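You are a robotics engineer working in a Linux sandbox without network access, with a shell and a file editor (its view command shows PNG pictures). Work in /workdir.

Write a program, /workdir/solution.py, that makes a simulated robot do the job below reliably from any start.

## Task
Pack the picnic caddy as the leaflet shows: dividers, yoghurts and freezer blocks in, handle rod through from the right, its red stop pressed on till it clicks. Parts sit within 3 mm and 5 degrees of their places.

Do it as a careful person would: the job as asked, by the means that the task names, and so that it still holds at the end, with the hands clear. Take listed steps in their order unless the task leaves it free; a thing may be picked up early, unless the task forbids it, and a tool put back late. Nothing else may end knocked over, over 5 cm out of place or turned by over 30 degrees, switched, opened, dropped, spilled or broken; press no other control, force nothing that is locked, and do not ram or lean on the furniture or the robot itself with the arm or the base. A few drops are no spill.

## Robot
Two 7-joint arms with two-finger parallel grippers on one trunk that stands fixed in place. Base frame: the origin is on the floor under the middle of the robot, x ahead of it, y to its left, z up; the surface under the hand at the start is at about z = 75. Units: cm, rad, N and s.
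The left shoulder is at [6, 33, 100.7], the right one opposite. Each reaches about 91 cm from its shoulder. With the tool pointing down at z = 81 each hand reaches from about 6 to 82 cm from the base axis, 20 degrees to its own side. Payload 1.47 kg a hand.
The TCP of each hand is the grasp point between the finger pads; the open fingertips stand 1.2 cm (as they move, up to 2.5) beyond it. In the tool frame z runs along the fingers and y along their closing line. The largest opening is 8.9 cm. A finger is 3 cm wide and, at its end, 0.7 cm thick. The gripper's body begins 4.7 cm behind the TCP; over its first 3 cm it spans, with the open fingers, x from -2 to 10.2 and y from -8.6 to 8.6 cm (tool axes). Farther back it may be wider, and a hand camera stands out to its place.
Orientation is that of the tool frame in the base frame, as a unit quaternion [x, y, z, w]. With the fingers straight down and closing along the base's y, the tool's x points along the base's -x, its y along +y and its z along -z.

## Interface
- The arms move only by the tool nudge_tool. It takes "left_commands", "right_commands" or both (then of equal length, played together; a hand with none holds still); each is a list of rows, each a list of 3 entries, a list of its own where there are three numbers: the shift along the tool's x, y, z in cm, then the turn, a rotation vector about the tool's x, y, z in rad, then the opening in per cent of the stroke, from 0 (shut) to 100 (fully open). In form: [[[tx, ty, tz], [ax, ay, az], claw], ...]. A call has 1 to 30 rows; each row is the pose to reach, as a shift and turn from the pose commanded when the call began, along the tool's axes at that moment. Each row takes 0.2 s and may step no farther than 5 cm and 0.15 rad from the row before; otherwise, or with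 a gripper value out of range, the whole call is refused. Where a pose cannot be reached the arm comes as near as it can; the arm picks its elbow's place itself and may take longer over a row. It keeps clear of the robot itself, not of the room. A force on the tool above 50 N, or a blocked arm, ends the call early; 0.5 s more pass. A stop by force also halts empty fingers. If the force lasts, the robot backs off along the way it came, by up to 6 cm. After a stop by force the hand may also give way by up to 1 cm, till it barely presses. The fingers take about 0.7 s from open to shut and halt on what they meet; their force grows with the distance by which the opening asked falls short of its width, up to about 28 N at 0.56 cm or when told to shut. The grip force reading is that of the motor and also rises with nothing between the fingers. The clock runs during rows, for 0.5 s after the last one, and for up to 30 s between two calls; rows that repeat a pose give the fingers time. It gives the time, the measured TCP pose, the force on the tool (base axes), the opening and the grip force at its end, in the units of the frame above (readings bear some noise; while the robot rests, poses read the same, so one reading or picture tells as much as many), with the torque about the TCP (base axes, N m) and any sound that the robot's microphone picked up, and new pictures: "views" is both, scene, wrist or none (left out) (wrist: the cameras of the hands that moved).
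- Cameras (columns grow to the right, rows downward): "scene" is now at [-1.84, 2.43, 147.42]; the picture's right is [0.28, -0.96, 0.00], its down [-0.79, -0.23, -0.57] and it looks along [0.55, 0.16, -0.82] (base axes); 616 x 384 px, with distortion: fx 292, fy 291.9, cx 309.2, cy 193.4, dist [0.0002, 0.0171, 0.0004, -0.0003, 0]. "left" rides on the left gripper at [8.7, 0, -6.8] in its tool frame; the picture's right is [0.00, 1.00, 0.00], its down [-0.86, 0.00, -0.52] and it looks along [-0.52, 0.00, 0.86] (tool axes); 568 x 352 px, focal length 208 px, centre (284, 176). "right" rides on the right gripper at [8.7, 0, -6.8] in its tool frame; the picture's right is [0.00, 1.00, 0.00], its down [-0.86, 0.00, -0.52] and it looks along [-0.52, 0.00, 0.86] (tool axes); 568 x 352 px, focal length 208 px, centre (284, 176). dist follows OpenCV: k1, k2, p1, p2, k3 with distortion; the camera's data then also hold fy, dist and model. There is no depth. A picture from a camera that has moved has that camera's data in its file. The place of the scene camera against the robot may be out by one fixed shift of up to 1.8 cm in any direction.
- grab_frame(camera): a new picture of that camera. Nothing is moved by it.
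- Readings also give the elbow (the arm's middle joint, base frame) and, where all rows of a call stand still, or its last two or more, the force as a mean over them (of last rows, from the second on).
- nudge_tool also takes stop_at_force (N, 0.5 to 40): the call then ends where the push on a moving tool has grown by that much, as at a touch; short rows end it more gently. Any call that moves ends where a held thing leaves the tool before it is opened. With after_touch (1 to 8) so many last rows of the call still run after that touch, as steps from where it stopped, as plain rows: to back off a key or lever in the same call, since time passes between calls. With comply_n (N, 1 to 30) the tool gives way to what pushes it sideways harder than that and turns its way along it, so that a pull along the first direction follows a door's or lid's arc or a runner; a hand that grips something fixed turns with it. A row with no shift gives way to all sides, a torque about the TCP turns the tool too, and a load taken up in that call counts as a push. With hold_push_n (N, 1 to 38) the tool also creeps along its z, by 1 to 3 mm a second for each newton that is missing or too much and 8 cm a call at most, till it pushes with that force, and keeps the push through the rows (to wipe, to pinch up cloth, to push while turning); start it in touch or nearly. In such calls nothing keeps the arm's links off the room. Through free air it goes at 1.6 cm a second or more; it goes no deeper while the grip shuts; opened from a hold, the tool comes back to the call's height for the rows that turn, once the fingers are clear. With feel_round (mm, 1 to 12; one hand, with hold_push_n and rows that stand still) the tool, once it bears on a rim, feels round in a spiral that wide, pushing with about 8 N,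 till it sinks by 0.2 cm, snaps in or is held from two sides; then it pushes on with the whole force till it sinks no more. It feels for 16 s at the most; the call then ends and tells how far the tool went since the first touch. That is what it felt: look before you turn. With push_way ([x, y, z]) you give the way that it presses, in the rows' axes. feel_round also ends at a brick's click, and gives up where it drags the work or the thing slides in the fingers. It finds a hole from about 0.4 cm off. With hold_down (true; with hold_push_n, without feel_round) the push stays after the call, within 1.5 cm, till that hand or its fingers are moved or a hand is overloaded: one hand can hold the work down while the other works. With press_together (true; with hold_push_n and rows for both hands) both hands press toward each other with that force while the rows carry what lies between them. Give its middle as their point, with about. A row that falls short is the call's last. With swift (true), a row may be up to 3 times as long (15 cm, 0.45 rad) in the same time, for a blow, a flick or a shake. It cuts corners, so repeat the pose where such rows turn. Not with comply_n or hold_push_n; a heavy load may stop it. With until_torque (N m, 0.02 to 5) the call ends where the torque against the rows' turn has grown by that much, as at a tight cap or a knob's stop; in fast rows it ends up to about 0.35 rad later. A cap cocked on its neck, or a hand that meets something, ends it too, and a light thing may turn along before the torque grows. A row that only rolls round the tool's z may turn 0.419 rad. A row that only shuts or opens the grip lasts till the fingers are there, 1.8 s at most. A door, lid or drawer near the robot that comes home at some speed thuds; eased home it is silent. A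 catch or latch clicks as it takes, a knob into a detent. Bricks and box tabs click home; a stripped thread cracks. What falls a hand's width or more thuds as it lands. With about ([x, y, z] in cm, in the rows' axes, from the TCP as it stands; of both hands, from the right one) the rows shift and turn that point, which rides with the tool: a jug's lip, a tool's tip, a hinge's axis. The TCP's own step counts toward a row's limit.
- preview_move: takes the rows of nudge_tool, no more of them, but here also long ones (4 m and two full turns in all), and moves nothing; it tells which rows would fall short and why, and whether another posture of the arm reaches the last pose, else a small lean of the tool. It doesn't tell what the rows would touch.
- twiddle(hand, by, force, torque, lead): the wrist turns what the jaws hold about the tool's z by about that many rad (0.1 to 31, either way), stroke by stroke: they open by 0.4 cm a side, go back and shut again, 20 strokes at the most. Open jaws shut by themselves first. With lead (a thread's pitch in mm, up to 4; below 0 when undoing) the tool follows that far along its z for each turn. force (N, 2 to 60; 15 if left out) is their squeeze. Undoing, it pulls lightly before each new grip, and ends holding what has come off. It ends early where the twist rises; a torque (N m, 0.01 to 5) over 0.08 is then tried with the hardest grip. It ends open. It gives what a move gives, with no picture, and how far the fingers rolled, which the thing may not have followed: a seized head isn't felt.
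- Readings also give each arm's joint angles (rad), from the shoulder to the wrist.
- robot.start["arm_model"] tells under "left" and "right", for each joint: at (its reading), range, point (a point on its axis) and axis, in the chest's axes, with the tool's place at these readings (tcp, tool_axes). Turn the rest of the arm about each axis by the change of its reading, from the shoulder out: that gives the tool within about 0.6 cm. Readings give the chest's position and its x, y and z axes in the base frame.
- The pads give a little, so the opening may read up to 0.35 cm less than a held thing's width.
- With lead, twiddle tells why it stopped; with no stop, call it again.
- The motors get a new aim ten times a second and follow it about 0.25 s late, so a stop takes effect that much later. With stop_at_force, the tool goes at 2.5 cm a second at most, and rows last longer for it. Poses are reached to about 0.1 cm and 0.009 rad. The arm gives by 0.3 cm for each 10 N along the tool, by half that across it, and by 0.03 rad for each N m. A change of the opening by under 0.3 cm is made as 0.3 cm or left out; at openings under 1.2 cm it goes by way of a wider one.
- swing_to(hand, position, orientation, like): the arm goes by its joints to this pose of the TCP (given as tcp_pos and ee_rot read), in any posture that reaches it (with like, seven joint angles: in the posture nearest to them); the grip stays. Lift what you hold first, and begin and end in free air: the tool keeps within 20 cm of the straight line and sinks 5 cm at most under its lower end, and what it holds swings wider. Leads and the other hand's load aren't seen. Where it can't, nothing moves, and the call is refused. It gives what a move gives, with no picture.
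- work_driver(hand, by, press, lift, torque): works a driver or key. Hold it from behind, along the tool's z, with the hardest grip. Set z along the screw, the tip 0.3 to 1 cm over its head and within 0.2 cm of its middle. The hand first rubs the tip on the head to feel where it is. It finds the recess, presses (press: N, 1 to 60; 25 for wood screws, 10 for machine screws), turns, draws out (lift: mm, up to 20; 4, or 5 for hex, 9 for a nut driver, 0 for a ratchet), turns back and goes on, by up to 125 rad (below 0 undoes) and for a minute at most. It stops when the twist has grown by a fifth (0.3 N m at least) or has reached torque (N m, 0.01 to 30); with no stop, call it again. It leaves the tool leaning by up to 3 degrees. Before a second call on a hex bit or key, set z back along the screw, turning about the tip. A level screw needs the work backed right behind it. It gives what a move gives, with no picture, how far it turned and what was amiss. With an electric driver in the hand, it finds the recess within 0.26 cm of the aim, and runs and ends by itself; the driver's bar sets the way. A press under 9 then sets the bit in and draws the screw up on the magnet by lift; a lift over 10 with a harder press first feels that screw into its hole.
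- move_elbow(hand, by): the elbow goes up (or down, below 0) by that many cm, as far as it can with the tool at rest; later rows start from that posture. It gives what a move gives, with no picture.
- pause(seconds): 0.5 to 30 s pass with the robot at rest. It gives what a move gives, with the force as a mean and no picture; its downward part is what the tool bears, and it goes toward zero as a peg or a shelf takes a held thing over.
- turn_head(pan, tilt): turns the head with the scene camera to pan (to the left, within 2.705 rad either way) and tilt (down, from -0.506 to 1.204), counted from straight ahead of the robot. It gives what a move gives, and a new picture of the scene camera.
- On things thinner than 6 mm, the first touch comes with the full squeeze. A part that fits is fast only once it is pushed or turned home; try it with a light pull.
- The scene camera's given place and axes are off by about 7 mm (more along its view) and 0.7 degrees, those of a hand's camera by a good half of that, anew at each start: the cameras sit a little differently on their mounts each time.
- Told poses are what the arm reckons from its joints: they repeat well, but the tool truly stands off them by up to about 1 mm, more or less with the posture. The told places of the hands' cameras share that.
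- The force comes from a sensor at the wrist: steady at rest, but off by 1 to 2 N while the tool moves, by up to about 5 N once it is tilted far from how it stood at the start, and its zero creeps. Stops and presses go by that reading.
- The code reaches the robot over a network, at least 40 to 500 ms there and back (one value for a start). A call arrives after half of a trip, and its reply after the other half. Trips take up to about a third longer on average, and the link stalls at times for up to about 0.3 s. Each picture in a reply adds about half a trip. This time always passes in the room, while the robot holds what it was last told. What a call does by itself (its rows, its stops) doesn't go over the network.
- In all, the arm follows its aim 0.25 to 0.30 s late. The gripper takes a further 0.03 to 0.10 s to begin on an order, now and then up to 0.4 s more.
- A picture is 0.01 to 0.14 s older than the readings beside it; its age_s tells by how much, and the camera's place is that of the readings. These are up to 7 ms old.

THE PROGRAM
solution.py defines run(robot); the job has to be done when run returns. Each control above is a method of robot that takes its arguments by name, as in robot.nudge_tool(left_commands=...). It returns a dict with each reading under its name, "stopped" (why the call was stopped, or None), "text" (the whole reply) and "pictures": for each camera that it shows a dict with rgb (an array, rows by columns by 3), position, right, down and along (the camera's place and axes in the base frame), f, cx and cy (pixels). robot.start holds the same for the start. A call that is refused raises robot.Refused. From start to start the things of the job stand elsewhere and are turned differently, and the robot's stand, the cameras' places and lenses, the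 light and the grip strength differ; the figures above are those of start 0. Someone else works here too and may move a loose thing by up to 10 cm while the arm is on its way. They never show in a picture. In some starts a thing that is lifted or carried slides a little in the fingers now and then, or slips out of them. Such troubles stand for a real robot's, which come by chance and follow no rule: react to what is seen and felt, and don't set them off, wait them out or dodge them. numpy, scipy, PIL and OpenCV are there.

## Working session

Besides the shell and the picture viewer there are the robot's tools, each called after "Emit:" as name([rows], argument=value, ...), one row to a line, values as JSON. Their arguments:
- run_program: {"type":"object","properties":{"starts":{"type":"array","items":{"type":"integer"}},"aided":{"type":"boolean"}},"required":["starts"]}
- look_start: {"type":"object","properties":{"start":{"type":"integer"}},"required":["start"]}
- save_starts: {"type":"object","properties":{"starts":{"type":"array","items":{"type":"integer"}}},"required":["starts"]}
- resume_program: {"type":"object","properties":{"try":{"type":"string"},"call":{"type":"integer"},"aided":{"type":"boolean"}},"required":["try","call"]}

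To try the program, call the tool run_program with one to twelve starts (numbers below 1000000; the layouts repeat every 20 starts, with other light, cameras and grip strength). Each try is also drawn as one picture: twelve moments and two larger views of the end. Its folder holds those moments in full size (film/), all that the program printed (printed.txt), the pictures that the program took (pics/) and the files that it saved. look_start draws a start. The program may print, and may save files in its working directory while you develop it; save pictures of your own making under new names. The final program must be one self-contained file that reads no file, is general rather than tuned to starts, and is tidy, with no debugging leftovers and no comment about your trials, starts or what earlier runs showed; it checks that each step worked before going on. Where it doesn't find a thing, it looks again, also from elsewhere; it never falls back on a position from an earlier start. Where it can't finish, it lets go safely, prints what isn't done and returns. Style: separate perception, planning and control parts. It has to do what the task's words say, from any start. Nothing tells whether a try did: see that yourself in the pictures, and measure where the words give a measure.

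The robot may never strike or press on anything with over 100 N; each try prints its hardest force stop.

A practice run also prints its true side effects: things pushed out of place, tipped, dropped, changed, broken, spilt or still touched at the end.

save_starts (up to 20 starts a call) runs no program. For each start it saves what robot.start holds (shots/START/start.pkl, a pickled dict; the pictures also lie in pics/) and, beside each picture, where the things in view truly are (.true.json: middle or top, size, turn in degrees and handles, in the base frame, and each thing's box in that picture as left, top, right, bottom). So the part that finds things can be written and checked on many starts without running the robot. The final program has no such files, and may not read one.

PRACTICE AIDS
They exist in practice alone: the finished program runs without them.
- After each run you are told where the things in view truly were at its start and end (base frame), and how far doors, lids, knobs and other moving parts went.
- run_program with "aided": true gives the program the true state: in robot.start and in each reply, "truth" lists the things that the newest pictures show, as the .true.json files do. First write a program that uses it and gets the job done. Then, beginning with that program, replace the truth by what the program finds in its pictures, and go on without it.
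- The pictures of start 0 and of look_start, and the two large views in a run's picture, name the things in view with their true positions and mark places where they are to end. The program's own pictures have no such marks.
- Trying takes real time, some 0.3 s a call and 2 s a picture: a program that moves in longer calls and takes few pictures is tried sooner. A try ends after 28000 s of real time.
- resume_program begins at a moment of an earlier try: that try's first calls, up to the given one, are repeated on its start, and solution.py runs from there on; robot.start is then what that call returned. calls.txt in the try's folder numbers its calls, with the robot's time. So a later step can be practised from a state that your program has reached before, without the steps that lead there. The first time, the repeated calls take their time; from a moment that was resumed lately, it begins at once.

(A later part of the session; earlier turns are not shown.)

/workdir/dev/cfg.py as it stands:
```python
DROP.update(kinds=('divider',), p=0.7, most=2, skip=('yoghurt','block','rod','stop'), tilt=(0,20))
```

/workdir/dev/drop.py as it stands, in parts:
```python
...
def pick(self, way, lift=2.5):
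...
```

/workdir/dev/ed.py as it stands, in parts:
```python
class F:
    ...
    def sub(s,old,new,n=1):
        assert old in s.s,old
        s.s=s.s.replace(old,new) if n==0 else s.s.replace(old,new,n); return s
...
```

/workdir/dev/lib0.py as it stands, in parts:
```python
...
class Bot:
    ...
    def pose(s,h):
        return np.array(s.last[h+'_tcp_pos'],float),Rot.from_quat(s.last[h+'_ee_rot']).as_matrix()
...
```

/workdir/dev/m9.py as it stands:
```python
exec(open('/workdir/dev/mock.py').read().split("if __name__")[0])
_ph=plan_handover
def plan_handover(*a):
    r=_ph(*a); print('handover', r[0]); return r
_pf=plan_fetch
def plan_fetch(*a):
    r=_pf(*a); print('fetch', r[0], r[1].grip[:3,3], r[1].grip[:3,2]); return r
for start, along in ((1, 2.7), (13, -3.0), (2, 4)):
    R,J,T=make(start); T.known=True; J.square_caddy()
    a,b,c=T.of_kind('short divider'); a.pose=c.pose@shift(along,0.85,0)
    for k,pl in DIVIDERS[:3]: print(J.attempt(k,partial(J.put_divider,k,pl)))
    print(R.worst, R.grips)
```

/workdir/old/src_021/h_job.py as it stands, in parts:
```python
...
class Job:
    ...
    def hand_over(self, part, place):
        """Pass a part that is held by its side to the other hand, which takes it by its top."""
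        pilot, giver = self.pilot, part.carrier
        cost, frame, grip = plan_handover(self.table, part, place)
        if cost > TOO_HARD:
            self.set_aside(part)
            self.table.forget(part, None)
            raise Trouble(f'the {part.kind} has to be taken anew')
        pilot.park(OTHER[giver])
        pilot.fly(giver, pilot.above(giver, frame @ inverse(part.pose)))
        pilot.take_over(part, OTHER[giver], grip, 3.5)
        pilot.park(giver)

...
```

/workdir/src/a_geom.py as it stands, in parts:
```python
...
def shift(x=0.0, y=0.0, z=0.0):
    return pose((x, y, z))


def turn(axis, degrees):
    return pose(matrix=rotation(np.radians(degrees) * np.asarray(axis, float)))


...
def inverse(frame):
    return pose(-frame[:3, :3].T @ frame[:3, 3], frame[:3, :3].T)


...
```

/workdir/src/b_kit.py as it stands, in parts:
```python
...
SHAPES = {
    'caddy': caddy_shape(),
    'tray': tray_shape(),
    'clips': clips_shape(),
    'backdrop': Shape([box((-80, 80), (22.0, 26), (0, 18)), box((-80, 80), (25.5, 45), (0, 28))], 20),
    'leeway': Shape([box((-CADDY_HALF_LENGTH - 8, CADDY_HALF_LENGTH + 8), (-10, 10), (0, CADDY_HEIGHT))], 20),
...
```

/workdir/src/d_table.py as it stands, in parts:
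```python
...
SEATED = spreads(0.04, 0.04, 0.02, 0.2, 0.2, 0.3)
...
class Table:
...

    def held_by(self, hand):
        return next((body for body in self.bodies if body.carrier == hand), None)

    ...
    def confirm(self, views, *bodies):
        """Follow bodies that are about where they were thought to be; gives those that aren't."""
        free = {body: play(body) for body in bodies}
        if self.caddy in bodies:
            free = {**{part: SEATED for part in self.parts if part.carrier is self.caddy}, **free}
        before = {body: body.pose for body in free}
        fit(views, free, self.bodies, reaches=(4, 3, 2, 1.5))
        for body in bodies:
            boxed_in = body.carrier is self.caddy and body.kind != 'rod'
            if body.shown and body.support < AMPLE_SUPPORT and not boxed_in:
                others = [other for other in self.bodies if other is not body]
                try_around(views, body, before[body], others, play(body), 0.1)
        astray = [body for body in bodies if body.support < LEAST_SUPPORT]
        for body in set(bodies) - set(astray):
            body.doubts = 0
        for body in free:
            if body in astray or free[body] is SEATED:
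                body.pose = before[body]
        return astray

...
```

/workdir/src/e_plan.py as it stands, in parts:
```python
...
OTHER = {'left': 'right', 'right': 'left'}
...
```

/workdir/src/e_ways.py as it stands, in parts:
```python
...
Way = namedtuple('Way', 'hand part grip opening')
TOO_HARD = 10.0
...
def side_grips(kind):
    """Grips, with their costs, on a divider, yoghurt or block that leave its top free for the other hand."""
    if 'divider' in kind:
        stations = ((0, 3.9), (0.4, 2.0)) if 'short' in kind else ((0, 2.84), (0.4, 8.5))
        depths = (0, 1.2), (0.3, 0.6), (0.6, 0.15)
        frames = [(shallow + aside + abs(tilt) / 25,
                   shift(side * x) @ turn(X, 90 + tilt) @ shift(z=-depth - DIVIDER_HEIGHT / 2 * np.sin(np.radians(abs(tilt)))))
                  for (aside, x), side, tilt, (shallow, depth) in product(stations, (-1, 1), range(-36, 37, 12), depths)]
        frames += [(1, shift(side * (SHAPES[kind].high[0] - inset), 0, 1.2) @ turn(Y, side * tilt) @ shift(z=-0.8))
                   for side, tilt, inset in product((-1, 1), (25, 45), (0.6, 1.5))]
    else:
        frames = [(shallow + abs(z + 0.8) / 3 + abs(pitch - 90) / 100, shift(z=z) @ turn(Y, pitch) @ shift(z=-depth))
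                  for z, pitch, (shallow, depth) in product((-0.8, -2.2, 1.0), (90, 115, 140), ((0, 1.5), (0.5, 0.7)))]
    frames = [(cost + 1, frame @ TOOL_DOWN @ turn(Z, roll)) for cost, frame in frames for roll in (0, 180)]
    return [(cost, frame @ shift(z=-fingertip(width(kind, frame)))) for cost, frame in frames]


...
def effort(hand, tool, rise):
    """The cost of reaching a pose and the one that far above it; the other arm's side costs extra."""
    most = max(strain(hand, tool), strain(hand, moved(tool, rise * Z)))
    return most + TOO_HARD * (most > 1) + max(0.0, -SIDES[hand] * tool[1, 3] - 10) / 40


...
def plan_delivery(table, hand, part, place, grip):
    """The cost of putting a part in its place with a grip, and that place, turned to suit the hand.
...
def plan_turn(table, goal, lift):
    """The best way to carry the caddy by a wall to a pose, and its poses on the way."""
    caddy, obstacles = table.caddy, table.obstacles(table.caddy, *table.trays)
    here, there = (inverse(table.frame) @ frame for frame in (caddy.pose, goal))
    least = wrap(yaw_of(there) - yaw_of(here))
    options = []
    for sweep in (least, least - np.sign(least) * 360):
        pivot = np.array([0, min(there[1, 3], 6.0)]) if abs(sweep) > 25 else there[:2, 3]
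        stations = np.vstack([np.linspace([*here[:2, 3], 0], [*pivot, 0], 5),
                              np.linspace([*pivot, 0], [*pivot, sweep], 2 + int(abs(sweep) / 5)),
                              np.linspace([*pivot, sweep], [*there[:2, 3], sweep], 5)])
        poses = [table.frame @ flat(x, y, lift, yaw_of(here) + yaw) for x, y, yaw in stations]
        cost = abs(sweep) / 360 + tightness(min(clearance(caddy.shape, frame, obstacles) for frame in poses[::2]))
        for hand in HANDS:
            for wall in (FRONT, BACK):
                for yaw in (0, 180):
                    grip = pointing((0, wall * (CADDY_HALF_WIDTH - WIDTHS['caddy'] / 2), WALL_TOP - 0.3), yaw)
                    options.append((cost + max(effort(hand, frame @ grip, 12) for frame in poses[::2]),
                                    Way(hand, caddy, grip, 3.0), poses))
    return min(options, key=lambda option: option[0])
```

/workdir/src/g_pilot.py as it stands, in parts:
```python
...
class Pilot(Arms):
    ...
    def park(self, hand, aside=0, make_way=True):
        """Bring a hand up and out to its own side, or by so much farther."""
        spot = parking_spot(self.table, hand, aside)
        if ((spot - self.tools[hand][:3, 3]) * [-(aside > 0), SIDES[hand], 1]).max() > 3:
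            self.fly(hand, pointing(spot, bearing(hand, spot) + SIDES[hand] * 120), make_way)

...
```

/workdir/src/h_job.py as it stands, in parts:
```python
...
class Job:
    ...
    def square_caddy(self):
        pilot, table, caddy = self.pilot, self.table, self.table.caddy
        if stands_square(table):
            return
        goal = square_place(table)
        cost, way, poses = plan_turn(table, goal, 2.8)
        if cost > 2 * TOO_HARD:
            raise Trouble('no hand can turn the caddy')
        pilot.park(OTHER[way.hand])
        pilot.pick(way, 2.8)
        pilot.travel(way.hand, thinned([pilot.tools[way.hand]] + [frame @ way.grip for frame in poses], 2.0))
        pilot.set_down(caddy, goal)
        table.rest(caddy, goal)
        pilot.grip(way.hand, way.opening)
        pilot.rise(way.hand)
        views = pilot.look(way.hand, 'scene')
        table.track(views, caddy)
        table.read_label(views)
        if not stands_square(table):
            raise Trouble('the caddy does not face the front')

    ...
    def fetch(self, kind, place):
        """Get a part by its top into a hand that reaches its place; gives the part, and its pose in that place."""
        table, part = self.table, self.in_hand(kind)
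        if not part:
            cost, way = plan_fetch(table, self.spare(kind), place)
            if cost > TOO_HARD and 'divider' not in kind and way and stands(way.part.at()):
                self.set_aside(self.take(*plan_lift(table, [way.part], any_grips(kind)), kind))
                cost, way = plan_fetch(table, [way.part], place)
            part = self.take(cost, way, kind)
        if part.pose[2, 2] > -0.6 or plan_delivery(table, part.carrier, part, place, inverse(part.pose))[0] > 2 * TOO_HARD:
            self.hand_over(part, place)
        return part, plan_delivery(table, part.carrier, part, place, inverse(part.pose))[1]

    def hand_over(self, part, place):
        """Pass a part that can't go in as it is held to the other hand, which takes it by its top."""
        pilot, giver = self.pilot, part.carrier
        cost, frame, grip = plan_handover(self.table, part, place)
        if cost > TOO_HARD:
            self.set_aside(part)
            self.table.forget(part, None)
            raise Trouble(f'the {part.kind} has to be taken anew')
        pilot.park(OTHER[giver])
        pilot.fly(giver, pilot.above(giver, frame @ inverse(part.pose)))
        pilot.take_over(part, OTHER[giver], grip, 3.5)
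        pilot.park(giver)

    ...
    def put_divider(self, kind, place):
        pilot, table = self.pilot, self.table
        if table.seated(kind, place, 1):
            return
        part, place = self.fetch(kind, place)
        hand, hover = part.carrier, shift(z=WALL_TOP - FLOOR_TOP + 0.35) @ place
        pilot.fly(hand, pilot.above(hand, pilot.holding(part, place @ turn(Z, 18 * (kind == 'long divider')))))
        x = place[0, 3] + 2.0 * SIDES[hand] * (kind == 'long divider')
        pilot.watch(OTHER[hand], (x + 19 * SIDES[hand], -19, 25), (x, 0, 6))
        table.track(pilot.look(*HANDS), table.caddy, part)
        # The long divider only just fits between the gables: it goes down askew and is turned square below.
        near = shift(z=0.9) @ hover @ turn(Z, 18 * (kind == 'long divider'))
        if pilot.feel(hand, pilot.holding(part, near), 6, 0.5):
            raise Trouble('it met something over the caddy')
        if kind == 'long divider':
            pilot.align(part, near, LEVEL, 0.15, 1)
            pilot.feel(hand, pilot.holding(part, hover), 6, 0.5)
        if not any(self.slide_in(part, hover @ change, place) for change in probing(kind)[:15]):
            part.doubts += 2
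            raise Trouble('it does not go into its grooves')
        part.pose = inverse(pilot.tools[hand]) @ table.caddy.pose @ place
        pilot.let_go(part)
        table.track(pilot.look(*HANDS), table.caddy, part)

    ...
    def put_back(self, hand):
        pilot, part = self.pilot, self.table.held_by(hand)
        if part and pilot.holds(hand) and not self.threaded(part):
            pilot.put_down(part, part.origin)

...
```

```bash
cd /workdir && for r in runs/0{12,13,14,15,16,17,18,19,20,22,23}_*; do [ -f $r/notes.txt ] && grep -H -E "left the tool|slipped" $r/notes.txt | head -2 | cut -c1-150; done; grep -v "stops so far" runs/025_start53/notes.txt | awk '$1>=108 && $1<=225' | grep -v "see s+l+r\|see l+l\|see r+r" | cut -c1-200 | head -60
```

```text
runs/017_start2/notes.txt:402 895    ! nudge_tool stopped in row 7 (right hand): the held thing left the tool; the commanded pose is now the measured 
runs/017_start5/notes.txt:363 830    ! nudge_tool stopped in row 6 (right hand): the held thing left the tool; the commanded pose is now the measured 
runs/020_start27/notes.txt:231 511    ! nudge_tool stopped in row 7 (left hand): the held thing left the tool; the commanded pose is now the measured 
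runs/020_start27/notes.txt:231 511 PRINT put in the grape yoghurt: the left hand fell short by 12.9 cm (stopped in row 7 (left hand): the held thing l
runs/020_start29/notes.txt:237 470    ! nudge_tool stopped in row 4 (left hand): the held thing left the tool; the commanded pose is now the measured 
runs/020_start29/notes.txt:237 470 PRINT put in the orange yoghurt: the left hand fell short by 36.8 cm (stopped in row 4 (left hand): the held thing 
108 323   see l | short divider s1.00 d0.60/1.7 err[0.02 0.02 0.03] tilt 0
110 328   feel left 7 False short [ 0.01 -0.01  0.  ] [-0.3  0.1  0.1]
111 330   grip left short divider asked 0 got 0.48 26.3
112 332 DROP short divider 4.8 19
116 339 PRINT put in the short divider: the short divider slipped out of the left hand
116 339 RECOVER
116 339 FORGET short divider [41.83 43.05 90.24]
128 363   rest short divider  [45.41 41.32 76.97] [0.91 0.09 0.39] 0.99
128 363   plan short divider 2.96 left [45.41 41.32 76.97] tool z [-0.01 -0.03 -1.  ] grip [3.9  1.14 0.51] yaw -85 open 6.29 2.6s
128 363   plan short divider 2.96 left [45.41 41.32 76.97] tool z [-0.01 -0.03 -1.  ] grip [3.9  1.14 0.51] yaw -85 open 6.29 2.6s
132 384   see l | short divider s0.88 d0.06/0.1 err[-0.02  0.06  0.16] tilt 72
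134 389   feel left 7 False short [-0.04  0.06 -0.01] [-0.6  0.2 -0.2]
136 393 PRINT put in the short divider: the short divider is not between the fingers
136 393 RECOVER
140 395 FORGET short divider [45.38 41.36 76.96]
148 418   rest short divider  [45.39 41.31 76.99] [0.91 0.09 0.39] 0.99
148 418   plan short divider 3.24 left [45.39 41.31 76.99] tool z [-0.01 -0.03 -1.  ] grip [2.   1.14 0.51] yaw -85 open 6.29 3.0s
148 418   plan short divider 3.24 left [45.39 41.31 76.99] tool z [-0.01 -0.03 -1.  ] grip [2.   1.14 0.51] yaw -85 open 6.29 3.0s
153 445   see l | short divider s0.82 d0.06/0.1 err[-0.01  0.06  0.17] tilt 71
155 450   feel left 7 False short [-0.01 -0.01 -0.05] [-0.3  0.2  0.1]
156 452   grip left short divider asked 0 got 4.68 27.5
157 454   handover 1.81 [ 0.4  -0.45  0.8 ] [-2.81  0.    1.68] [ 0.41 -0.   -0.91] 0.6s
160 467    ! nudge_tool heard: thud | heard: thud
160 467    ! nudge_tool stopped in row 17 (left hand): the held thing left the tool; the commanded pose is now the measured one | heard: thud
160 467 PRINT put in the short divider: the left hand fell short by 0.1 cm (stopped in row 17 (left hand): the held thing left the tool; the commanded pose is now the measured one)
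160 467 RECOVER
163 467   handover 1.81 [ 0.4  -0.45  0.8 ] [-2.81  0.    1.68] [ 0.41 -0.   -0.91] 0.7s
164 473 PRINT put in the short divider: the short divider slipped out of the left hand
164 473 RECOVER
164 473 FORGET short divider [48.84  3.61 96.13]
177 500   rest short divider  [63.53 -2.3  75.46] [-1.   -0.    0.09] 0.96
177 500   plan short divider 37.04 right [63.53 -2.3  75.46] tool z [ 0.12  0.   -0.99] grip [-3.9  -0.63  0.13] yaw 90 open 6.5 3.2s
177 500   plan short divider 3.54 left [42.13 31.98 76.61] tool z [-0.  0. -1.] grip [ 3.9  -1.14  0.51] yaw 98 open 5.59 1.7s
177 500   plan short divider 3.54 left [42.13 31.98 76.61] tool z [-0.  0. -1.] grip [ 3.9  -1.14  0.51] yaw 98 open 5.59 4.9s
181 526   see l | short divider s0.96 d0.04/0.2 err[0.02 0.04 0.03] tilt 67
184 537   feel left 4 True short [-0.02 -0.01  0.37] [-0.2  0.2  0.9]
186 540   grip left short divider asked 0 got 4.61 27.8
187 542   handover 1.8 [-0.4  -0.45  0.8 ] [-0.61  0.    2.88] [ 0.41  0.   -0.91] 0.6s
193 556   see l+r | short divider@l s0.99 d0.05/0.7 err[0.01 0.   0.01] tilt 38
195 563   feel right 7 False short [-0.03 -0.05  0.  ] [-0.5 -0.5  0. ]
196 565   grip right short divider asked 0 got 0.48 26.7
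207 594   see l+r | caddy s0.98 d0.05/0.0 err[0.03 0.08 0.11] tilt 0 | short divider@r s0.98 d0.07/0.5 err[ 0.01 -0.03  0.09] tilt 0
208 600   feel right 6 False short [-0.02  0.01  0.03] [ 0.2 -0.4 -1.1]
210 600   see l+r | caddy s0.96 d0.03/0.0 err[0.05 0.09 0.11] tilt 0 | short divider@r s1.00 d0.04/0.1 err[0.01 0.02 0.09] tilt 1
213 603   see l+r | caddy s0.98 d0.01/0.0 err[0.04 0.08 0.11] tilt 0 | short divider@r s0.93 d0.07/0.2 err[0.05 0.07 0.12] tilt 0
216 606   see l+r | caddy s0.96 d0.01/0.0 err[0.03 0.09 0.12] tilt 0 | short divider@r s0.94 d0.06/0.3 err[0.01 0.08 0.09] tilt 0
217 612   feel right 3 False short [-0.01  0.05  0.  ] [-0.1 -0.2 -1.1]
218 618   feel right 5 True short [0.01 0.   0.4 ] [ 0.  -0.3 -0.8]
218 618   rest short divider in caddy [0.  0.  3.1] [0. 0. 1.] 0.94
222 622   see l+r | caddy s0.99 d0.01/0.0 err[ 0.04 -0.02  0.12] tilt 0 | short divider s0.98 d0.00/0.0 err[ 0.03 -0.02  0.07] tilt 0
222 622 STEP put in the short divider
222 622   plan short divider 37.04 right [63.53 -2.3  75.46] tool z [ 0.12  0.   -0.99] grip [-3.9  -0.63  0.13] yaw 90 open 6.5 3.4s
222 622   plan short divider 37.04 right [63.53 -2.3  75.46] tool z [ 0.12  0.   -0.99] grip [-3.9  -0.63  0.13] yaw 90 open 6.5 3.4s
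222 622 PRINT put in the short divider: there is no way to take the short divider
222 622 RECOVER
```

```bash
cd /workdir && grep -v "stops so far" runs/025_start63/notes.txt | awk '$1>=150 && $1<=215 || $1>=355 && $1<=420' | grep -v "see s+l+r\|see l+l\|see r+r" | cut -c1-190 | head -70
```

```text
150 316   feel left 5 True short [ 0.06 -0.02  0.4 ] [ 0.1 -0.1  0.8]
150 316   rest short divider in caddy [0.  0.  3.1] [0. 0. 1.] 1.0
154 320   see l+r | caddy s0.98 d0.03/0.0 err[-0.01 -0.01  0.13] tilt 0 | short divider s0.94 d0.00/0.0 err[-0.   -0.01  0.08] tilt 0
154 320 STEP put in the short divider
154 320   plan short divider 3.73 left [50.07 58.72 77.6 ] tool z [ 0.05  0.08 -1.  ] grip [3.9  0.7  0.51] yaw -94 open 5.88 1.4s
154 320   plan short divider 3.73 left [50.07 58.72 77.6 ] tool z [ 0.05  0.08 -1.  ] grip [3.9  0.7  0.51] yaw -94 open 5.88 1.4s
159 332   see l | short divider s0.95 d0.02/0.1 err[-0.04  0.01  0.11] tilt 51
161 336   feel left 7 False short [-0.03  0.01 -0.01] [-0.2 -0.5  0.1]
163 339 PRINT put in the short divider: the short divider is not between the fingers
163 339 RECOVER
167 341 FORGET short divider [50.06 58.71 77.61]
176 363   rest short divider  [50.14 58.34 77.86] [ 0. -0.  1.] 0.87
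176 363   plan short divider 2.43 left [50.14 58.34 77.86] tool z [-0.04 -0.42 -0.91] grip [ 5.82 -0.    2.75] yaw -95 open 2.2 0.5s
176 363   plan short divider 2.43 left [50.14 58.34 77.86] tool z [-0.04 -0.42 -0.91] grip [ 5.82 -0.    2.75] yaw -95 open 2.2 3.1s
181 381   see l | short divider s0.98 d0.10/0.3 err[-0.06 -0.16 -0.34] tilt 4
183 384   feel left 7 False short [-0.03  0.02 -0.01] [0.1 0.1 0. ]
184 386   grip left short divider asked 0 got 0.49 26.9
197 420   see l+r | caddy s0.99 d0.14/0.2 err[-0.   -0.03  0.09] tilt 0 | short divider@l s0.93 d0.42/4.3 err[0.1  0.01 0.  ] tilt 5
198 424   feel left 6 False short [ 0.02  0.   -0.01] [ 0.5 -0.3 -0.1]
200 424   see l+r | caddy s0.99 d0.04/0.0 err[-0.03 -0.    0.1 ] tilt 0 | short divider@l s0.89 d0.02/0.3 err[ 0.12 -0.01  0.08] tilt 0
203 426   see l+r | caddy s0.98 d0.02/0.0 err[-0.03 -0.02  0.1 ] tilt 0 | short divider@l s0.92 d0.04/0.2 err[-0.02  0.04  0.08] tilt 0
204 430   feel left 3 False short [0.03 0.   0.03] [ 0.4 -0.6 -0.4]
205 432   feel left 5 True short [ 0.04 -0.02  3.75] [ 0.3 -0.7  0.5]
208 434   see l+r | caddy s0.98 d0.02/0.0 err[-0.04 -0.01  0.1 ] tilt 0 | short divider@l s0.92 d0.08/0.6 err[0.1  0.01 0.06] tilt 0
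211 436   see l+r | caddy s1.00 d0.01/0.0 err[-0.04 -0.01  0.11] tilt 0 | short divider@l s0.86 d0.08/0.3 err[0.03 0.03 0.08] tilt 0
214 438   see l+r | caddy s0.98 d0.01/0.0 err[-0.03 -0.    0.11] tilt 0 | short divider@l s0.93 d0.15/1.6 err[ 0.14  0.06 -0.12] tilt 0
355 596   see l+r | caddy s0.99 d0.02/0.0 err[0.05 0.05 0.13] tilt 0 | short divider@l s0.87 d0.02/0.1 err[ 0.37  0.36 -0.58] tilt 9
357 602   feel left 3 False short [-0.01  0.03  0.04] [ 0.1 -0.2 -0.7]
358 604   feel left 5 True short [-0.03 -0.01  3.7 ] [ 0.4 -1.   0.8]
359 606 PRINT put in the short divider: it does not go into its grooves
359 606 RECOVER
366 626   feel left 5 False short [-0.06 -0.01  0.03] [ 0.3 -0.1 -0.2]
367 627   feel left 4 True short [-0.04  0.01  2.  ] [ 0.2 -0.1 -0.1]
367 627   rest short divider  [50.14 58.24 77.86] [ 0. -0.  1.] 0.87
369 631 FORGET short divider [50.14 58.24 77.86]
380 650   rest short divider  [49.82 58.71 77.84] [ 0.01 -0.    1.  ] 0.86
380 650   plan short divider 2.43 left [49.82 58.71 77.84] tool z [-0.01  0.   -1.  ] grip [0.   0.   1.81] yaw -98 open 1.25 2.0s
385 666   see l | short divider s1.00 d0.16/0.1 err[-0.03  0.05 -0.35] tilt 5
387 670   feel left 7 True short [0.1  0.05 2.31] [0.2 0.1 0.1]
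387 670 PRINT put in the short divider: the fingers met something on their way to the short divider
387 670 RECOVER
391 672 FORGET short divider [49.87 58.85 77.85]
399 691   rest short divider  [49.83 58.72 77.86] [ 0.   -0.01  1.  ] 0.87
399 691   plan short divider 2.94 left [49.83 58.72 77.86] tool z [-0.    0.01 -1.  ] grip [0.   0.   3.01] yaw -98 open 1.25 2.4s
404 708   see l | short divider s0.93 d0.11/0.1 err[-0.04  0.02 -0.34] tilt 5
406 712   feel left 7 False short [-0.03  0.02  0.02] [ 0.  -0.4 -0.3]
407 713   grip left short divider asked 0 got 0.49 26.5
415 735   see l+r | caddy s0.98 d0.14/0.1 err[0.07 0.   0.09] tilt 0 | short divider@l s0.99 d0.42/3.8 err[0.02 0.02 0.05] tilt 4
416 739   feel left 6 False short [0.05 0.1  0.01] [ 0.   0.  -0.4]
418 739   see l+r | caddy s0.99 d0.01/0.0 err[ 0.08 -0.    0.1 ] tilt 0 | short divider@l s0.98 d0.07/0.4 err[-0.02  0.04  0.03] tilt 1
```

```bash
cd /workdir && export OMP_NUM_THREADS=1 OPENBLAS_NUM_THREADS=1; python - <<'EOF'
import sys; sys.path.insert(0,'dev')
from ed import F
with F('src/h_job.py') as f:
    f.sub("if part.pose[2, 2] > -0.6 or plan_delivery(table, part.carrier, part, place, inverse(part.pose))[0] > 2 * TOO_HARD:","if part.pose[2, 2] > -0.7:")
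    f.sub("Pass a part that can't go in as it is held to the other hand, which takes it by its top.","Pass a part that is held by its side to the other hand, which takes it by its top.")
    f.sub("""        pilot.park(OTHER[way.hand])
        pilot.pick(way, 2.8)""","""        self.put_back(way.hand)
        pilot.park(OTHER[way.hand])
        pilot.pick(way, 2.8)""")
    f.sub("""            return
        part, place = self.fetch(kind, place)
        hand, hover""","""            return
        if not table.packed():
            self.square_caddy()
        part, place = self.fetch(kind, place)
        hand, hover""")
with F('src/d_table.py') as f:
    f.sub("""    def held_by(self""","""    def packed(self):
        return [part for part in self.parts if part.carrier is self.caddy]

    def held_by(self""")
    f.sub("free = {**{part: SEATED for part in self.parts if part.carrier is self.caddy}, **free}","free = {**dict.fromkeys(self.packed(), SEATED), **free}")
with F('src/e_ways.py') as f:
    f.sub("""        frames += [(1, shift(side * (SHAPES[kind].high[0] - inset), 0, 1.2) @ turn(Y, side * tilt) @ shift(z=-0.8))
                   for side, tilt, inset in product((-1, 1), (25, 45), (0.6, 1.5))]""","""        frames += [(1, shift(side * (SHAPES[kind].high[0] - inset), 0, 1.2) @ turn(Y, side * 50) @ shift(z=-0.8))
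                   for side, inset in product((-1, 1), (0.6, 1.5))]""")
    f.sub("""                    options.append((cost + max(effort(hand, frame @ grip, 12) for frame in poses[::2]),
                                    Way(hand, caddy, grip, 3.0), poses))""","""                    reach = max(effort(hand, frame @ grip, 12) for frame in poses[::2])
                    options.append((cost + reach + 3 * bool(table.held_by(hand)), Way(hand, caddy, grip, 3.0), poses))""")
EOF
python dev/m9.py | grep -v "^True"; echo "DROP.update(kinds=('rod','stop'), p=0.9, most=2, skip=('yoghurt','block','divider'), tilt=(0,20))" > dev/cfg.py; python dev/build.py hooks.py drop.py cfg.py
```

```text
fetch 0.7040052775017652 [0.   0.   1.81] [ 0.  0. -1.]
fetch 3.117269817757041 [ 6.41 -0.    2.3 ] [-0.77  0.   -0.64]
handover 0.9063446361879914
fetch 0.7040052775017634 [0.   0.   1.81] [ 0.  0. -1.]
{'gap': (1.88, 'short divider'), '-strain': (-1.54, 'short divider'), 'room': (0.3, 'short divider'), 'hands': (1.5, 'short divider')} ['sL', 'sL', 'sR*4', 'sL']
fetch 0.7040052775017634 [0.   0.   1.81] [ 0.  0. -1.]
fetch 2.766044443118978 [-6.41  0.    2.3 ] [ 0.77  0.   -0.64]
handover 0.1
fetch 0.7040052775017618 [0.   0.   1.81] [ 0.  0. -1.]
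{'gap': (1.66, 'short divider'), '-strain': (-0.78, 'short divider'), 'room': (0.3, 'short divider'), 'hands': (1.5, 'short divider')} ['sL', 'sL', 'sR*5', 'sL']
fetch 0.7040052775017634 [0.   0.   1.81] [ 0.  0. -1.]
fetch 2.766044443118978 [ 5.51 -0.    2.3 ] [-0.77  0.   -0.64]
handover 0.80864545423574
fetch 0.7040052775017617 [0.   0.   1.81] [ 0.  0. -1.]
{'gap': (1.02, 'short divider'), '-strain': (-0.66, 'short divider'), 'room': (0.3, 'short divider'), 'hands': (1.11, 'short divider')} ['sL', 'sL', 'sR*3', 'sL']
2527 lines
```

Emit:
run_program(starts=[46,64,57,59], aided=true)

```text
start 46: the program ran to its end; ended at 528 s after 217 calls; force stops 0; side effects: none; picture: runs/026_start46/film.png
truly, at the start (base frame, cm): wooden picnic caddy middle [55.7, 1.1, 82.8], turned -86.0 degrees; short divider middle [46.2, 38.4, 77.8], turned -92.0 degrees; short divider middle [45.7, 23.6, 77.8], turned -92.0 degrees; short divider middle [41.2, 38.5, 77.8], turned -92.0 degrees; long divider middle [50.7, 30.8, 77.8], turned -92.0 degrees; handle rod middle [35.5, 31.3, 77.0], turned -76.0 degrees; sealed grape yoghurt middle [47.2, -20.2, 80.3], turned -87.0 degrees; sealed grape yoghurt middle [47.6, -27.8, 80.3], turned -87.0 degrees; sealed grape yoghurt middle [48.1, -35.4, 80.3], turned -87.0 degrees; blue freezer block middle [48.5, -43.0, 80.2], turned -87.0 degrees; sealed orange yoghurt middle [38.0, -20.7, 80.3], turned -87.0 degrees; sealed orange yoghurt middle [38.4, -28.3, 80.3], turned -87.0 degrees; sealed orange yoghurt middle [38.9, -35.9, 80.3], turned -87.0 degrees; blue freezer block middle [39.3, -43.5, 80.2], turned -87.0 degrees; red end stop middle [40.3, 23.8, 76.3], turned -92.0 degrees; right caddy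 tray middle [43.2, -31.8, 75.6], turned -87.0 degrees
truly, at the end (base frame, cm): wooden picnic caddy middle [52.3, 1.9, 82.8], turned -90.0 degrees; short divider middle [46.2, 38.4, 77.8], turned -92.0 degrees; short divider middle [45.7, 23.6, 77.8], turned -92.0 degrees; short divider middle [41.2, 38.5, 77.8], turned -92.0 degrees; long divider middle [50.7, 30.8, 77.8], turned -92.0 degrees; handle rod middle [52.3, 1.7, 88.9], turned -180.0 degrees; sealed grape yoghurt middle [47.2, -20.2, 80.3], turned -87.0 degrees; sealed grape yoghurt middle [47.6, -27.8, 80.3], turned -87.0 degrees; sealed grape yoghurt middle [48.1, -35.4, 80.3], turned -87.0 degrees; blue freezer block middle [48.5, -43.0, 80.2], turned -87.0 degrees; sealed orange yoghurt middle [38.0, -20.7, 80.3], turned -87.0 degrees; sealed orange yoghurt middle [38.4, -28.3, 80.3], turned -87.0 degrees; sealed orange yoghurt middle [38.9, -35.9, 80.3], turned -87.0 degrees; blue freezer block middle [39.3, -43.5, 80.2], turned -87.0 degrees; red end stop middle [52.3, 15.0, 88.9], turned 0.0 degrees; right caddy tray middle [43.2, -31.8, 75.6], turned -87.0 degrees
[54] thread the rod: the rod slipped out of the left hand
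[217] The caddy is packed.
calls 217 clock 528

start 64: the program ran to its end; ended at 278 s after 105 calls; force stops 0; side effects: none; picture: runs/026_start64/film.png
truly, at the start (base frame, cm): wooden picnic caddy middle [58.8, 17.0, 82.8], turned -170.0 degrees; short divider middle [56.6, 64.2, 77.8], turned -89.0 degrees; short divider middle [57.0, 49.4, 77.8], turned -89.0 degrees; short divider middle [51.6, 64.1, 77.8], turned -89.0 degrees; long divider middle [61.6, 57.0, 77.8], turned -89.0 degrees; handle rod middle [46.4, 56.6, 77.0], turned -73.0 degrees; sealed grape yoghurt middle [59.1, 1.4, 80.3], turned -90.0 degrees; sealed grape yoghurt middle [59.1, -6.2, 80.3], turned -90.0 degrees; sealed grape yoghurt middle [59.1, -13.8, 80.3], turned -90.0 degrees; blue freezer block middle [59.1, -21.4, 80.2], turned -90.0 degrees; sealed orange yoghurt middle [49.9, 1.4, 80.3], turned -90.0 degrees; sealed orange yoghurt middle [49.9, -6.2, 80.3], turned -90.0 degrees; sealed orange yoghurt middle [49.9, -13.8, 80.3], turned -90.0 degrees; blue freezer block middle [49.9, -21.4, 80.2], turned -90.0 degrees; red end stop middle [51.6, 49.3, 76.3], turned -89.0 degrees; right caddy tray middle [54.5, -10.0, 75.6], turned -90.0 degrees
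truly, at the end (base frame, cm): wooden picnic caddy middle [58.8, 19.5, 82.8], turned -89.0 degrees; short divider middle [56.6, 64.2, 77.8], turned -88.0 degrees; short divider middle [57.0, 49.4, 77.8], turned -89.0 degrees; short divider middle [51.6, 64.1, 77.8], turned -88.0 degrees; long divider middle [61.6, 57.0, 77.8], turned -89.0 degrees; handle rod middle [47.5, 56.9, 76.6], turned -5.0 degrees; sealed grape yoghurt middle [59.1, 1.4, 80.3], turned -90.0 degrees; sealed grape yoghurt middle [59.1, -6.2, 80.3], turned -90.0 degrees; sealed grape yoghurt middle [59.1, -13.8, 80.3], turned -90.0 degrees; blue freezer block middle [59.1, -21.4, 80.2], turned -90.0 degrees; sealed orange yoghurt middle [49.9, 1.4, 80.3], turned -90.0 degrees; sealed orange yoghurt middle [49.9, -6.2, 80.3], turned -90.0 degrees; sealed orange yoghurt middle [49.9, -13.8, 80.3], turned -90.0 degrees; blue freezer block middle [49.9, -21.4, 80.2], turned -90.0 degrees; red end stop middle [51.6, 49.3, 76.3], turned -89.0 degrees; left caddy tray middle [53.6, 56.8, 75.9], turned -88.0 degrees
[52] thread the rod: the rod slipped out of the left hand
[78] thread the rod: the arms are in each other's way
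[105] Not done: thread the rod; press the stop on
calls 105 clock 277

start 57: the program ran to its end; ended at 1256 s after 325 calls; force stops 0; side effects: pc rod on the floor; picture: runs/026_start57/film.png
truly, at the start (base frame, cm): wooden picnic caddy middle [48.2, 6.0, 82.8], turned -76.0 degrees; short divider middle [40.4, 44.5, 77.8], turned -89.0 degrees; short divider middle [40.7, 29.7, 77.8], turned -89.0 degrees; short divider middle [35.4, 44.4, 77.8], turned -89.0 degrees; long divider middle [45.4, 37.2, 77.8], turned -89.0 degrees; handle rod middle [30.2, 36.9, 77.0], turned -73.0 degrees; sealed grape yoghurt middle [43.8, -13.2, 80.3], turned -90.0 degrees; sealed grape yoghurt middle [43.8, -20.8, 80.3], turned -90.0 degrees; sealed grape yoghurt middle [43.8, -28.4, 80.3], turned -90.0 degrees; blue freezer block middle [43.7, -36.0, 80.2], turned -90.0 degrees; sealed orange yoghurt middle [34.6, -13.1, 80.3], turned -90.0 degrees; sealed orange yoghurt middle [34.6, -20.7, 80.3], turned -90.0 degrees; sealed orange yoghurt middle [34.6, -28.3, 80.3], turned -90.0 degrees; blue freezer block middle [34.5, -35.9, 80.2], turned -90.0 degrees; red end stop middle [35.3, 29.6, 76.3], turned -89.0 degrees; right caddy tray middle [39.2, -24.6, 75.6], turned -90.0 degrees
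truly, at the end (base frame, cm): wooden picnic caddy middle [44.8, 6.1, 82.8], turned -88.0 degrees; short divider middle [40.4, 44.5, 77.8], turned -89.0 degrees; short divider middle [40.7, 29.7, 77.8], turned -89.0 degrees; short divider middle [35.4, 44.4, 77.8], turned -89.0 degrees; long divider middle [45.4, 37.2, 77.8], turned -89.0 degrees; handle rod middle [33.3, 46.1, 0.9], turned -35.0 degrees; sealed grape yoghurt middle [43.8, -13.2, 80.3], turned -90.0 degrees; sealed grape yoghurt middle [43.8, -20.8, 80.3], turned -90.0 degrees; sealed grape yoghurt middle [43.8, -28.4, 80.3], turned -90.0 degrees; blue freezer block middle [43.7, -36.0, 80.2], turned -90.0 degrees; sealed orange yoghurt middle [34.6, -13.1, 80.3], turned -90.0 degrees; sealed orange yoghurt middle [34.6, -20.7, 80.3], turned -90.0 degrees; sealed orange yoghurt middle [34.6, -28.3, 80.3], turned -90.0 degrees; blue freezer block middle [34.5, -35.9, 80.2], turned -90.0 degrees; red end stop middle [35.3, 29.6, 76.3], turned -89.0 degrees; left caddy tray middle [37.4, 37.0, 75.9], turned -89.0 degrees
[55] thread the rod: the rod slipped out of the left hand
[97] thread the rod: the rod is not where it was
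[221] thread the rod: no rod was found
[325] Not done: thread the rod; press the stop on
calls 325 clock 1256

start 59: the program ran to its end; ended at 495 s after 226 calls; force stops 0; side effects: none; picture: runs/026_start59/film.png
truly, at the start (base frame, cm): wooden picnic caddy middle [49.5, 5.1, 82.8], turned -72.0 degrees; short divider middle [45.7, 46.0, 77.8], turned -87.0 degrees; short divider middle [46.5, 31.2, 77.8], turned -87.0 degrees; short divider middle [40.7, 45.7, 77.8], turned -87.0 degrees; long divider middle [50.9, 38.8, 77.8], turned -87.0 degrees; handle rod middle [35.7, 38.1, 77.0], turned -71.0 degrees; sealed grape yoghurt middle [47.3, -17.0, 80.3], turned -91.0 degrees; sealed grape yoghurt middle [47.2, -24.6, 80.3], turned -91.0 degrees; sealed grape yoghurt middle [47.0, -32.2, 80.3], turned -91.0 degrees; blue freezer block middle [46.9, -39.8, 80.2], turned -91.0 degrees; sealed orange yoghurt middle [38.1, -16.9, 80.3], turned -91.0 degrees; sealed orange yoghurt middle [38.0, -24.5, 80.3], turned -91.0 degrees; sealed orange yoghurt middle [37.9, -32.1, 80.3], turned -91.0 degrees; blue freezer block middle [37.7, -39.7, 80.2], turned -91.0 degrees; red end stop middle [41.1, 30.9, 76.3], turned -87.0 degrees; right caddy tray middle [42.5, -28.3, 75.6], turned -91.0 degrees
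truly, at the end (base frame, cm): wooden picnic caddy middle [49.7, 6.2, 82.8], turned -90.0 degrees; short divider middle [45.7, 46.0, 77.8], turned -87.0 degrees; short divider middle [46.5, 31.2, 77.8], turned -87.0 degrees; short divider middle [40.8, 45.7, 77.8], turned -87.0 degrees; long divider middle [50.9, 38.8, 77.8], turned -87.0 degrees; handle rod middle [49.7, 6.0, 88.9], turned 0.0 degrees; sealed grape yoghurt middle [47.3, -17.0, 80.3], turned -91.0 degrees; sealed grape yoghurt middle [47.2, -24.6, 80.3], turned -91.0 degrees; sealed grape yoghurt middle [47.0, -32.2, 80.3], turned -91.0 degrees; blue freezer block middle [46.9, -39.8, 80.2], turned -91.0 degrees; sealed orange yoghurt middle [38.1, -16.9, 80.3], turned -91.0 degrees; sealed orange yoghurt middle [38.0, -24.5, 80.3], turned -91.0 degrees; sealed orange yoghurt middle [37.9, -32.1, 80.3], turned -91.0 degrees; blue freezer block middle [37.7, -39.7, 80.2], turned -91.0 degrees; red end stop middle [49.8, 19.2, 88.9], turned 0.0 degrees; right caddy tray middle [42.5, -28.3, 75.6], turned -91.0 degrees
[54] thread the rod: the rod slipped out of the left hand
[154] press the stop on: the stop slipped out of the left hand
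[226] The caddy is packed.
calls 226 clock 495
```

```bash
cd /workdir; grep -v "stops so far" runs/026_start64/notes.txt | awk '$1>=48' | grep -v "see s+l+r\|see l+l\|see r+r" | cut -c1-200 | head -24; awk '$1>=66 && $1<=80' runs/026_start64/log.txt | cut -c1-150; echo; grep -v "stops so far" runs/026_start57/notes.txt | awk '$1>=48 && $1<=125' | grep -v "see s+l+r\|see l+l\|see r+r" | cut -c1-200 | head -40
```

```text
48 135 DROP rod 2.5 13
52 142 PRINT thread the rod: the rod slipped out of the left hand
52 142 RECOVER
52 142 FORGET rod [46.11 56.87 86.56]
65 166   rest rod  [47.53 56.87 76.7 ] [-0.1  -0.99  0.04] 0.98
65 166   plan rod 2.2 left [47.53 56.87 76.7 ] tool z [-0.   -0.04 -1.  ] grip [-1.35  0.    0.  ] yaw -96 open 3.05 0.2s
70 208   see l | rod s0.99 d0.04/0.0 err[0.02 0.01 0.09] tilt 92
73 218   feel left 4 True short [0.03 0.03 0.47] [-0.1 -0.2  1.2]
75 221   grip left rod asked 0 got 1.36 28.0
78 229 PRINT thread the rod: the arms are in each other's way
78 229 RECOVER
83 236 PRINT thread the rod: the arms are in each other's way
83 236 RECOVER
88 242 PRINT thread the rod: the arms are in each other's way
88 242 RECOVER
93 249 PRINT thread the rod: the arms are in each other's way
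93 249 RECOVER
98 255 PRINT thread the rod: the arms are in each other's way
101 266   feel left 5 False short [ 0.01  0.05 -0.  ] [ 0.1 -0.1  0.4]
102 269   feel left 4 True short [0.01 0.01 1.02] [ 0.4 -0.2  0.8]
102 269   rest rod  [47.52 56.91 76.69] [-0.1  -0.99  0.04] 0.99
105 277 PRINT Not done: thread the rod; press the stop on
66 nudge_tool 195.4 {} ('L', 2, [46.13, 56.84, 98.95], [7.71, 33.61, 130.39], -2.105, 3.08, [0.3, -0.1, 0.4]) 
67 nudge_tool 199.4 {} ('L', 15, [46.89, 56.88, 94.32], [10.6, 35.5, 130.0], -0.593, 3.08, [0.3, -0.1, 0.5]) 
68 nudge_tool 203.2 {} ('L', 15, [47.5, 56.96, 89.68], [13.81, 37.61, 129.1], 0.902, 3.08, [0.2, -0.2, 0.5]) 
69 nudge_tool 207.5 {'stop_at_force': 10} ('L', 9, [47.57, 56.94, 81.91], [16.79, 39.71, 127.6], 0.902, 3.08, [0.2, -0.1, 0.6]) 
71 nudge_tool 209.3 {} ('L', 2, [47.54, 56.97, 80.77], [17.4, 39.99, 127.31], 0.911, 3.08, [0.1, -0.1, 0.4]) 
72 nudge_tool 216.2 {'stop_at_force': 4} ('L', 30, [47.55, 57.01, 77.97], [18.79, 40.9, 126.39], 0.904, 3.12, [-0.4, -0.6, 3.1]) 
73 nudge_tool 217.7 {'stop_at_force': 4} ('L', 3, [47.55, 57.0, 77.97], [18.79, 40.9, 126.39], 0.904, 3.08, [-0.1, -0.2, 1.2]) STOP
74 nudge_tool 219.1 {} ('L', 2, [47.56, 56.97, 78.06], [18.71, 40.91, 126.4], 0.902, 3.08, [0.4, 0.0, 0.3]) 
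75 nudge_tool 220.8 {} ('L', 2, [47.55, 56.97, 78.06], [18.71, 40.91, 126.4], 0.902, 1.36, [-0.4, -0.2, 0.4]) 
76 nudge_tool 222.7 {} ('L', 5, [47.57, 56.98, 80.56], [17.51, 40.1, 127.21], 0.904, 1.36, [0.3, 0.0, 0.0]) 
77 nudge_tool 227.4 {} ('L', 19, [54.52, 12.9, 96.37], [16.5, 30.87, 128.52], 2.04, 1.36, [0.1, -0.2, 0.0]) 
78 nudge_tool 229.3 {} ('R', 2, [47.99, -34.99, 103.98], [5.33, -38.22, 129.99], -0.881, 3.29, [0.0, 0.7, -0.2]) 

49 123   feel left 7 False short [-0.01 -0.01  0.04] [ 0.   0.  -0.1]
50 125   grip left rod asked 0 got 1.35 27.5
51 126 DROP rod 3.9 19
54 130    ! nudge_tool heard: thud, thud | heard: thud, thud
55 132 PRINT thread the rod: the rod slipped out of the left hand
55 132 RECOVER
55 132 FORGET rod [30.43 37.46 87.33]
67 151 FORGET freezer block [ 43.78 -35.95  80.23]
67 151   rest rod  [ 53.77 -44.29  76.15] [ 0.93 -0.36 -0.  ] 0.85
75 197 FORGET rod [ 53.77 -44.29  76.15]
84 244   rest rod  [ 53.67 -44.61  75.75] [ 0.9  -0.43  0.01] 0.74
92 290 FORGET rod [ 53.67 -44.61  75.75]
92 290   rest freezer block  [ 43.79 -35.98  80.14] [ 0.   -0.01  1.  ] 0.88
92 290   rest rod  [24.95 17.98 82.15] [ 0.27 -0.89  0.38] 0.55
92 290   plan rod 1.18 right [24.95 17.98 82.15] tool z [ 0.11 -0.36 -0.93] grip [-1.35  0.    5.5 ] yaw 107 open 3.05 0.0s
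97 328   see r | rod s0.05 d0.00/0.0 err[ -8.35 -28.12  81.25] tilt 91
97 328 PRINT thread the rod: the rod is not where it was
97 328 RECOVER
101 330 FORGET rod [24.95 17.98 82.15]
```

```bash
cd /workdir; ls; wc -l src/*; ls runs | tail -8; cat dev/allmock.sh; cat dev/build.py
```

```text
dev
m0.png
m1.png
m2.png
old
pics
runs
shots
solution.py
src
start0
summ.py
   205 src/a_geom.py
   154 src/b_kit.py
   344 src/c_fit.py
   231 src/d_find.py
   231 src/d_table.py
   195 src/e_plan.py
   311 src/e_ways.py
   113 src/f_arms.py
   200 src/g_pilot.py
   414 src/h_job.py
  2398 total
025_start41
025_start46
025_start53
025_start63
026_start46
026_start57
026_start59
026_start64
export OMP_NUM_THREADS=1 OPENBLAS_NUM_THREADS=1
cd /workdir; python dev/mock.py 0 1 2 3 4 5 6 7 8 9 > /tmp/mock_a.txt 2>&1 & python dev/mock.py 10 11 12 13 14 15 16 17 18 19 > /tmp/mock_b.txt 2>&1; wait; cat /tmp/mock_a.txt /tmp/mock_b.txt
import sys,glob
parts=[open(f).read() for f in sorted(glob.glob('/workdir/src/*.py'))]
parts+=[open('/workdir/dev/'+f).read() for f in sys.argv[1:]]
s=''.join(parts); compile(s,'solution.py','exec'); open('/workdir/solution.py','w').write(s); print(len(s.splitlines()),'lines')
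```

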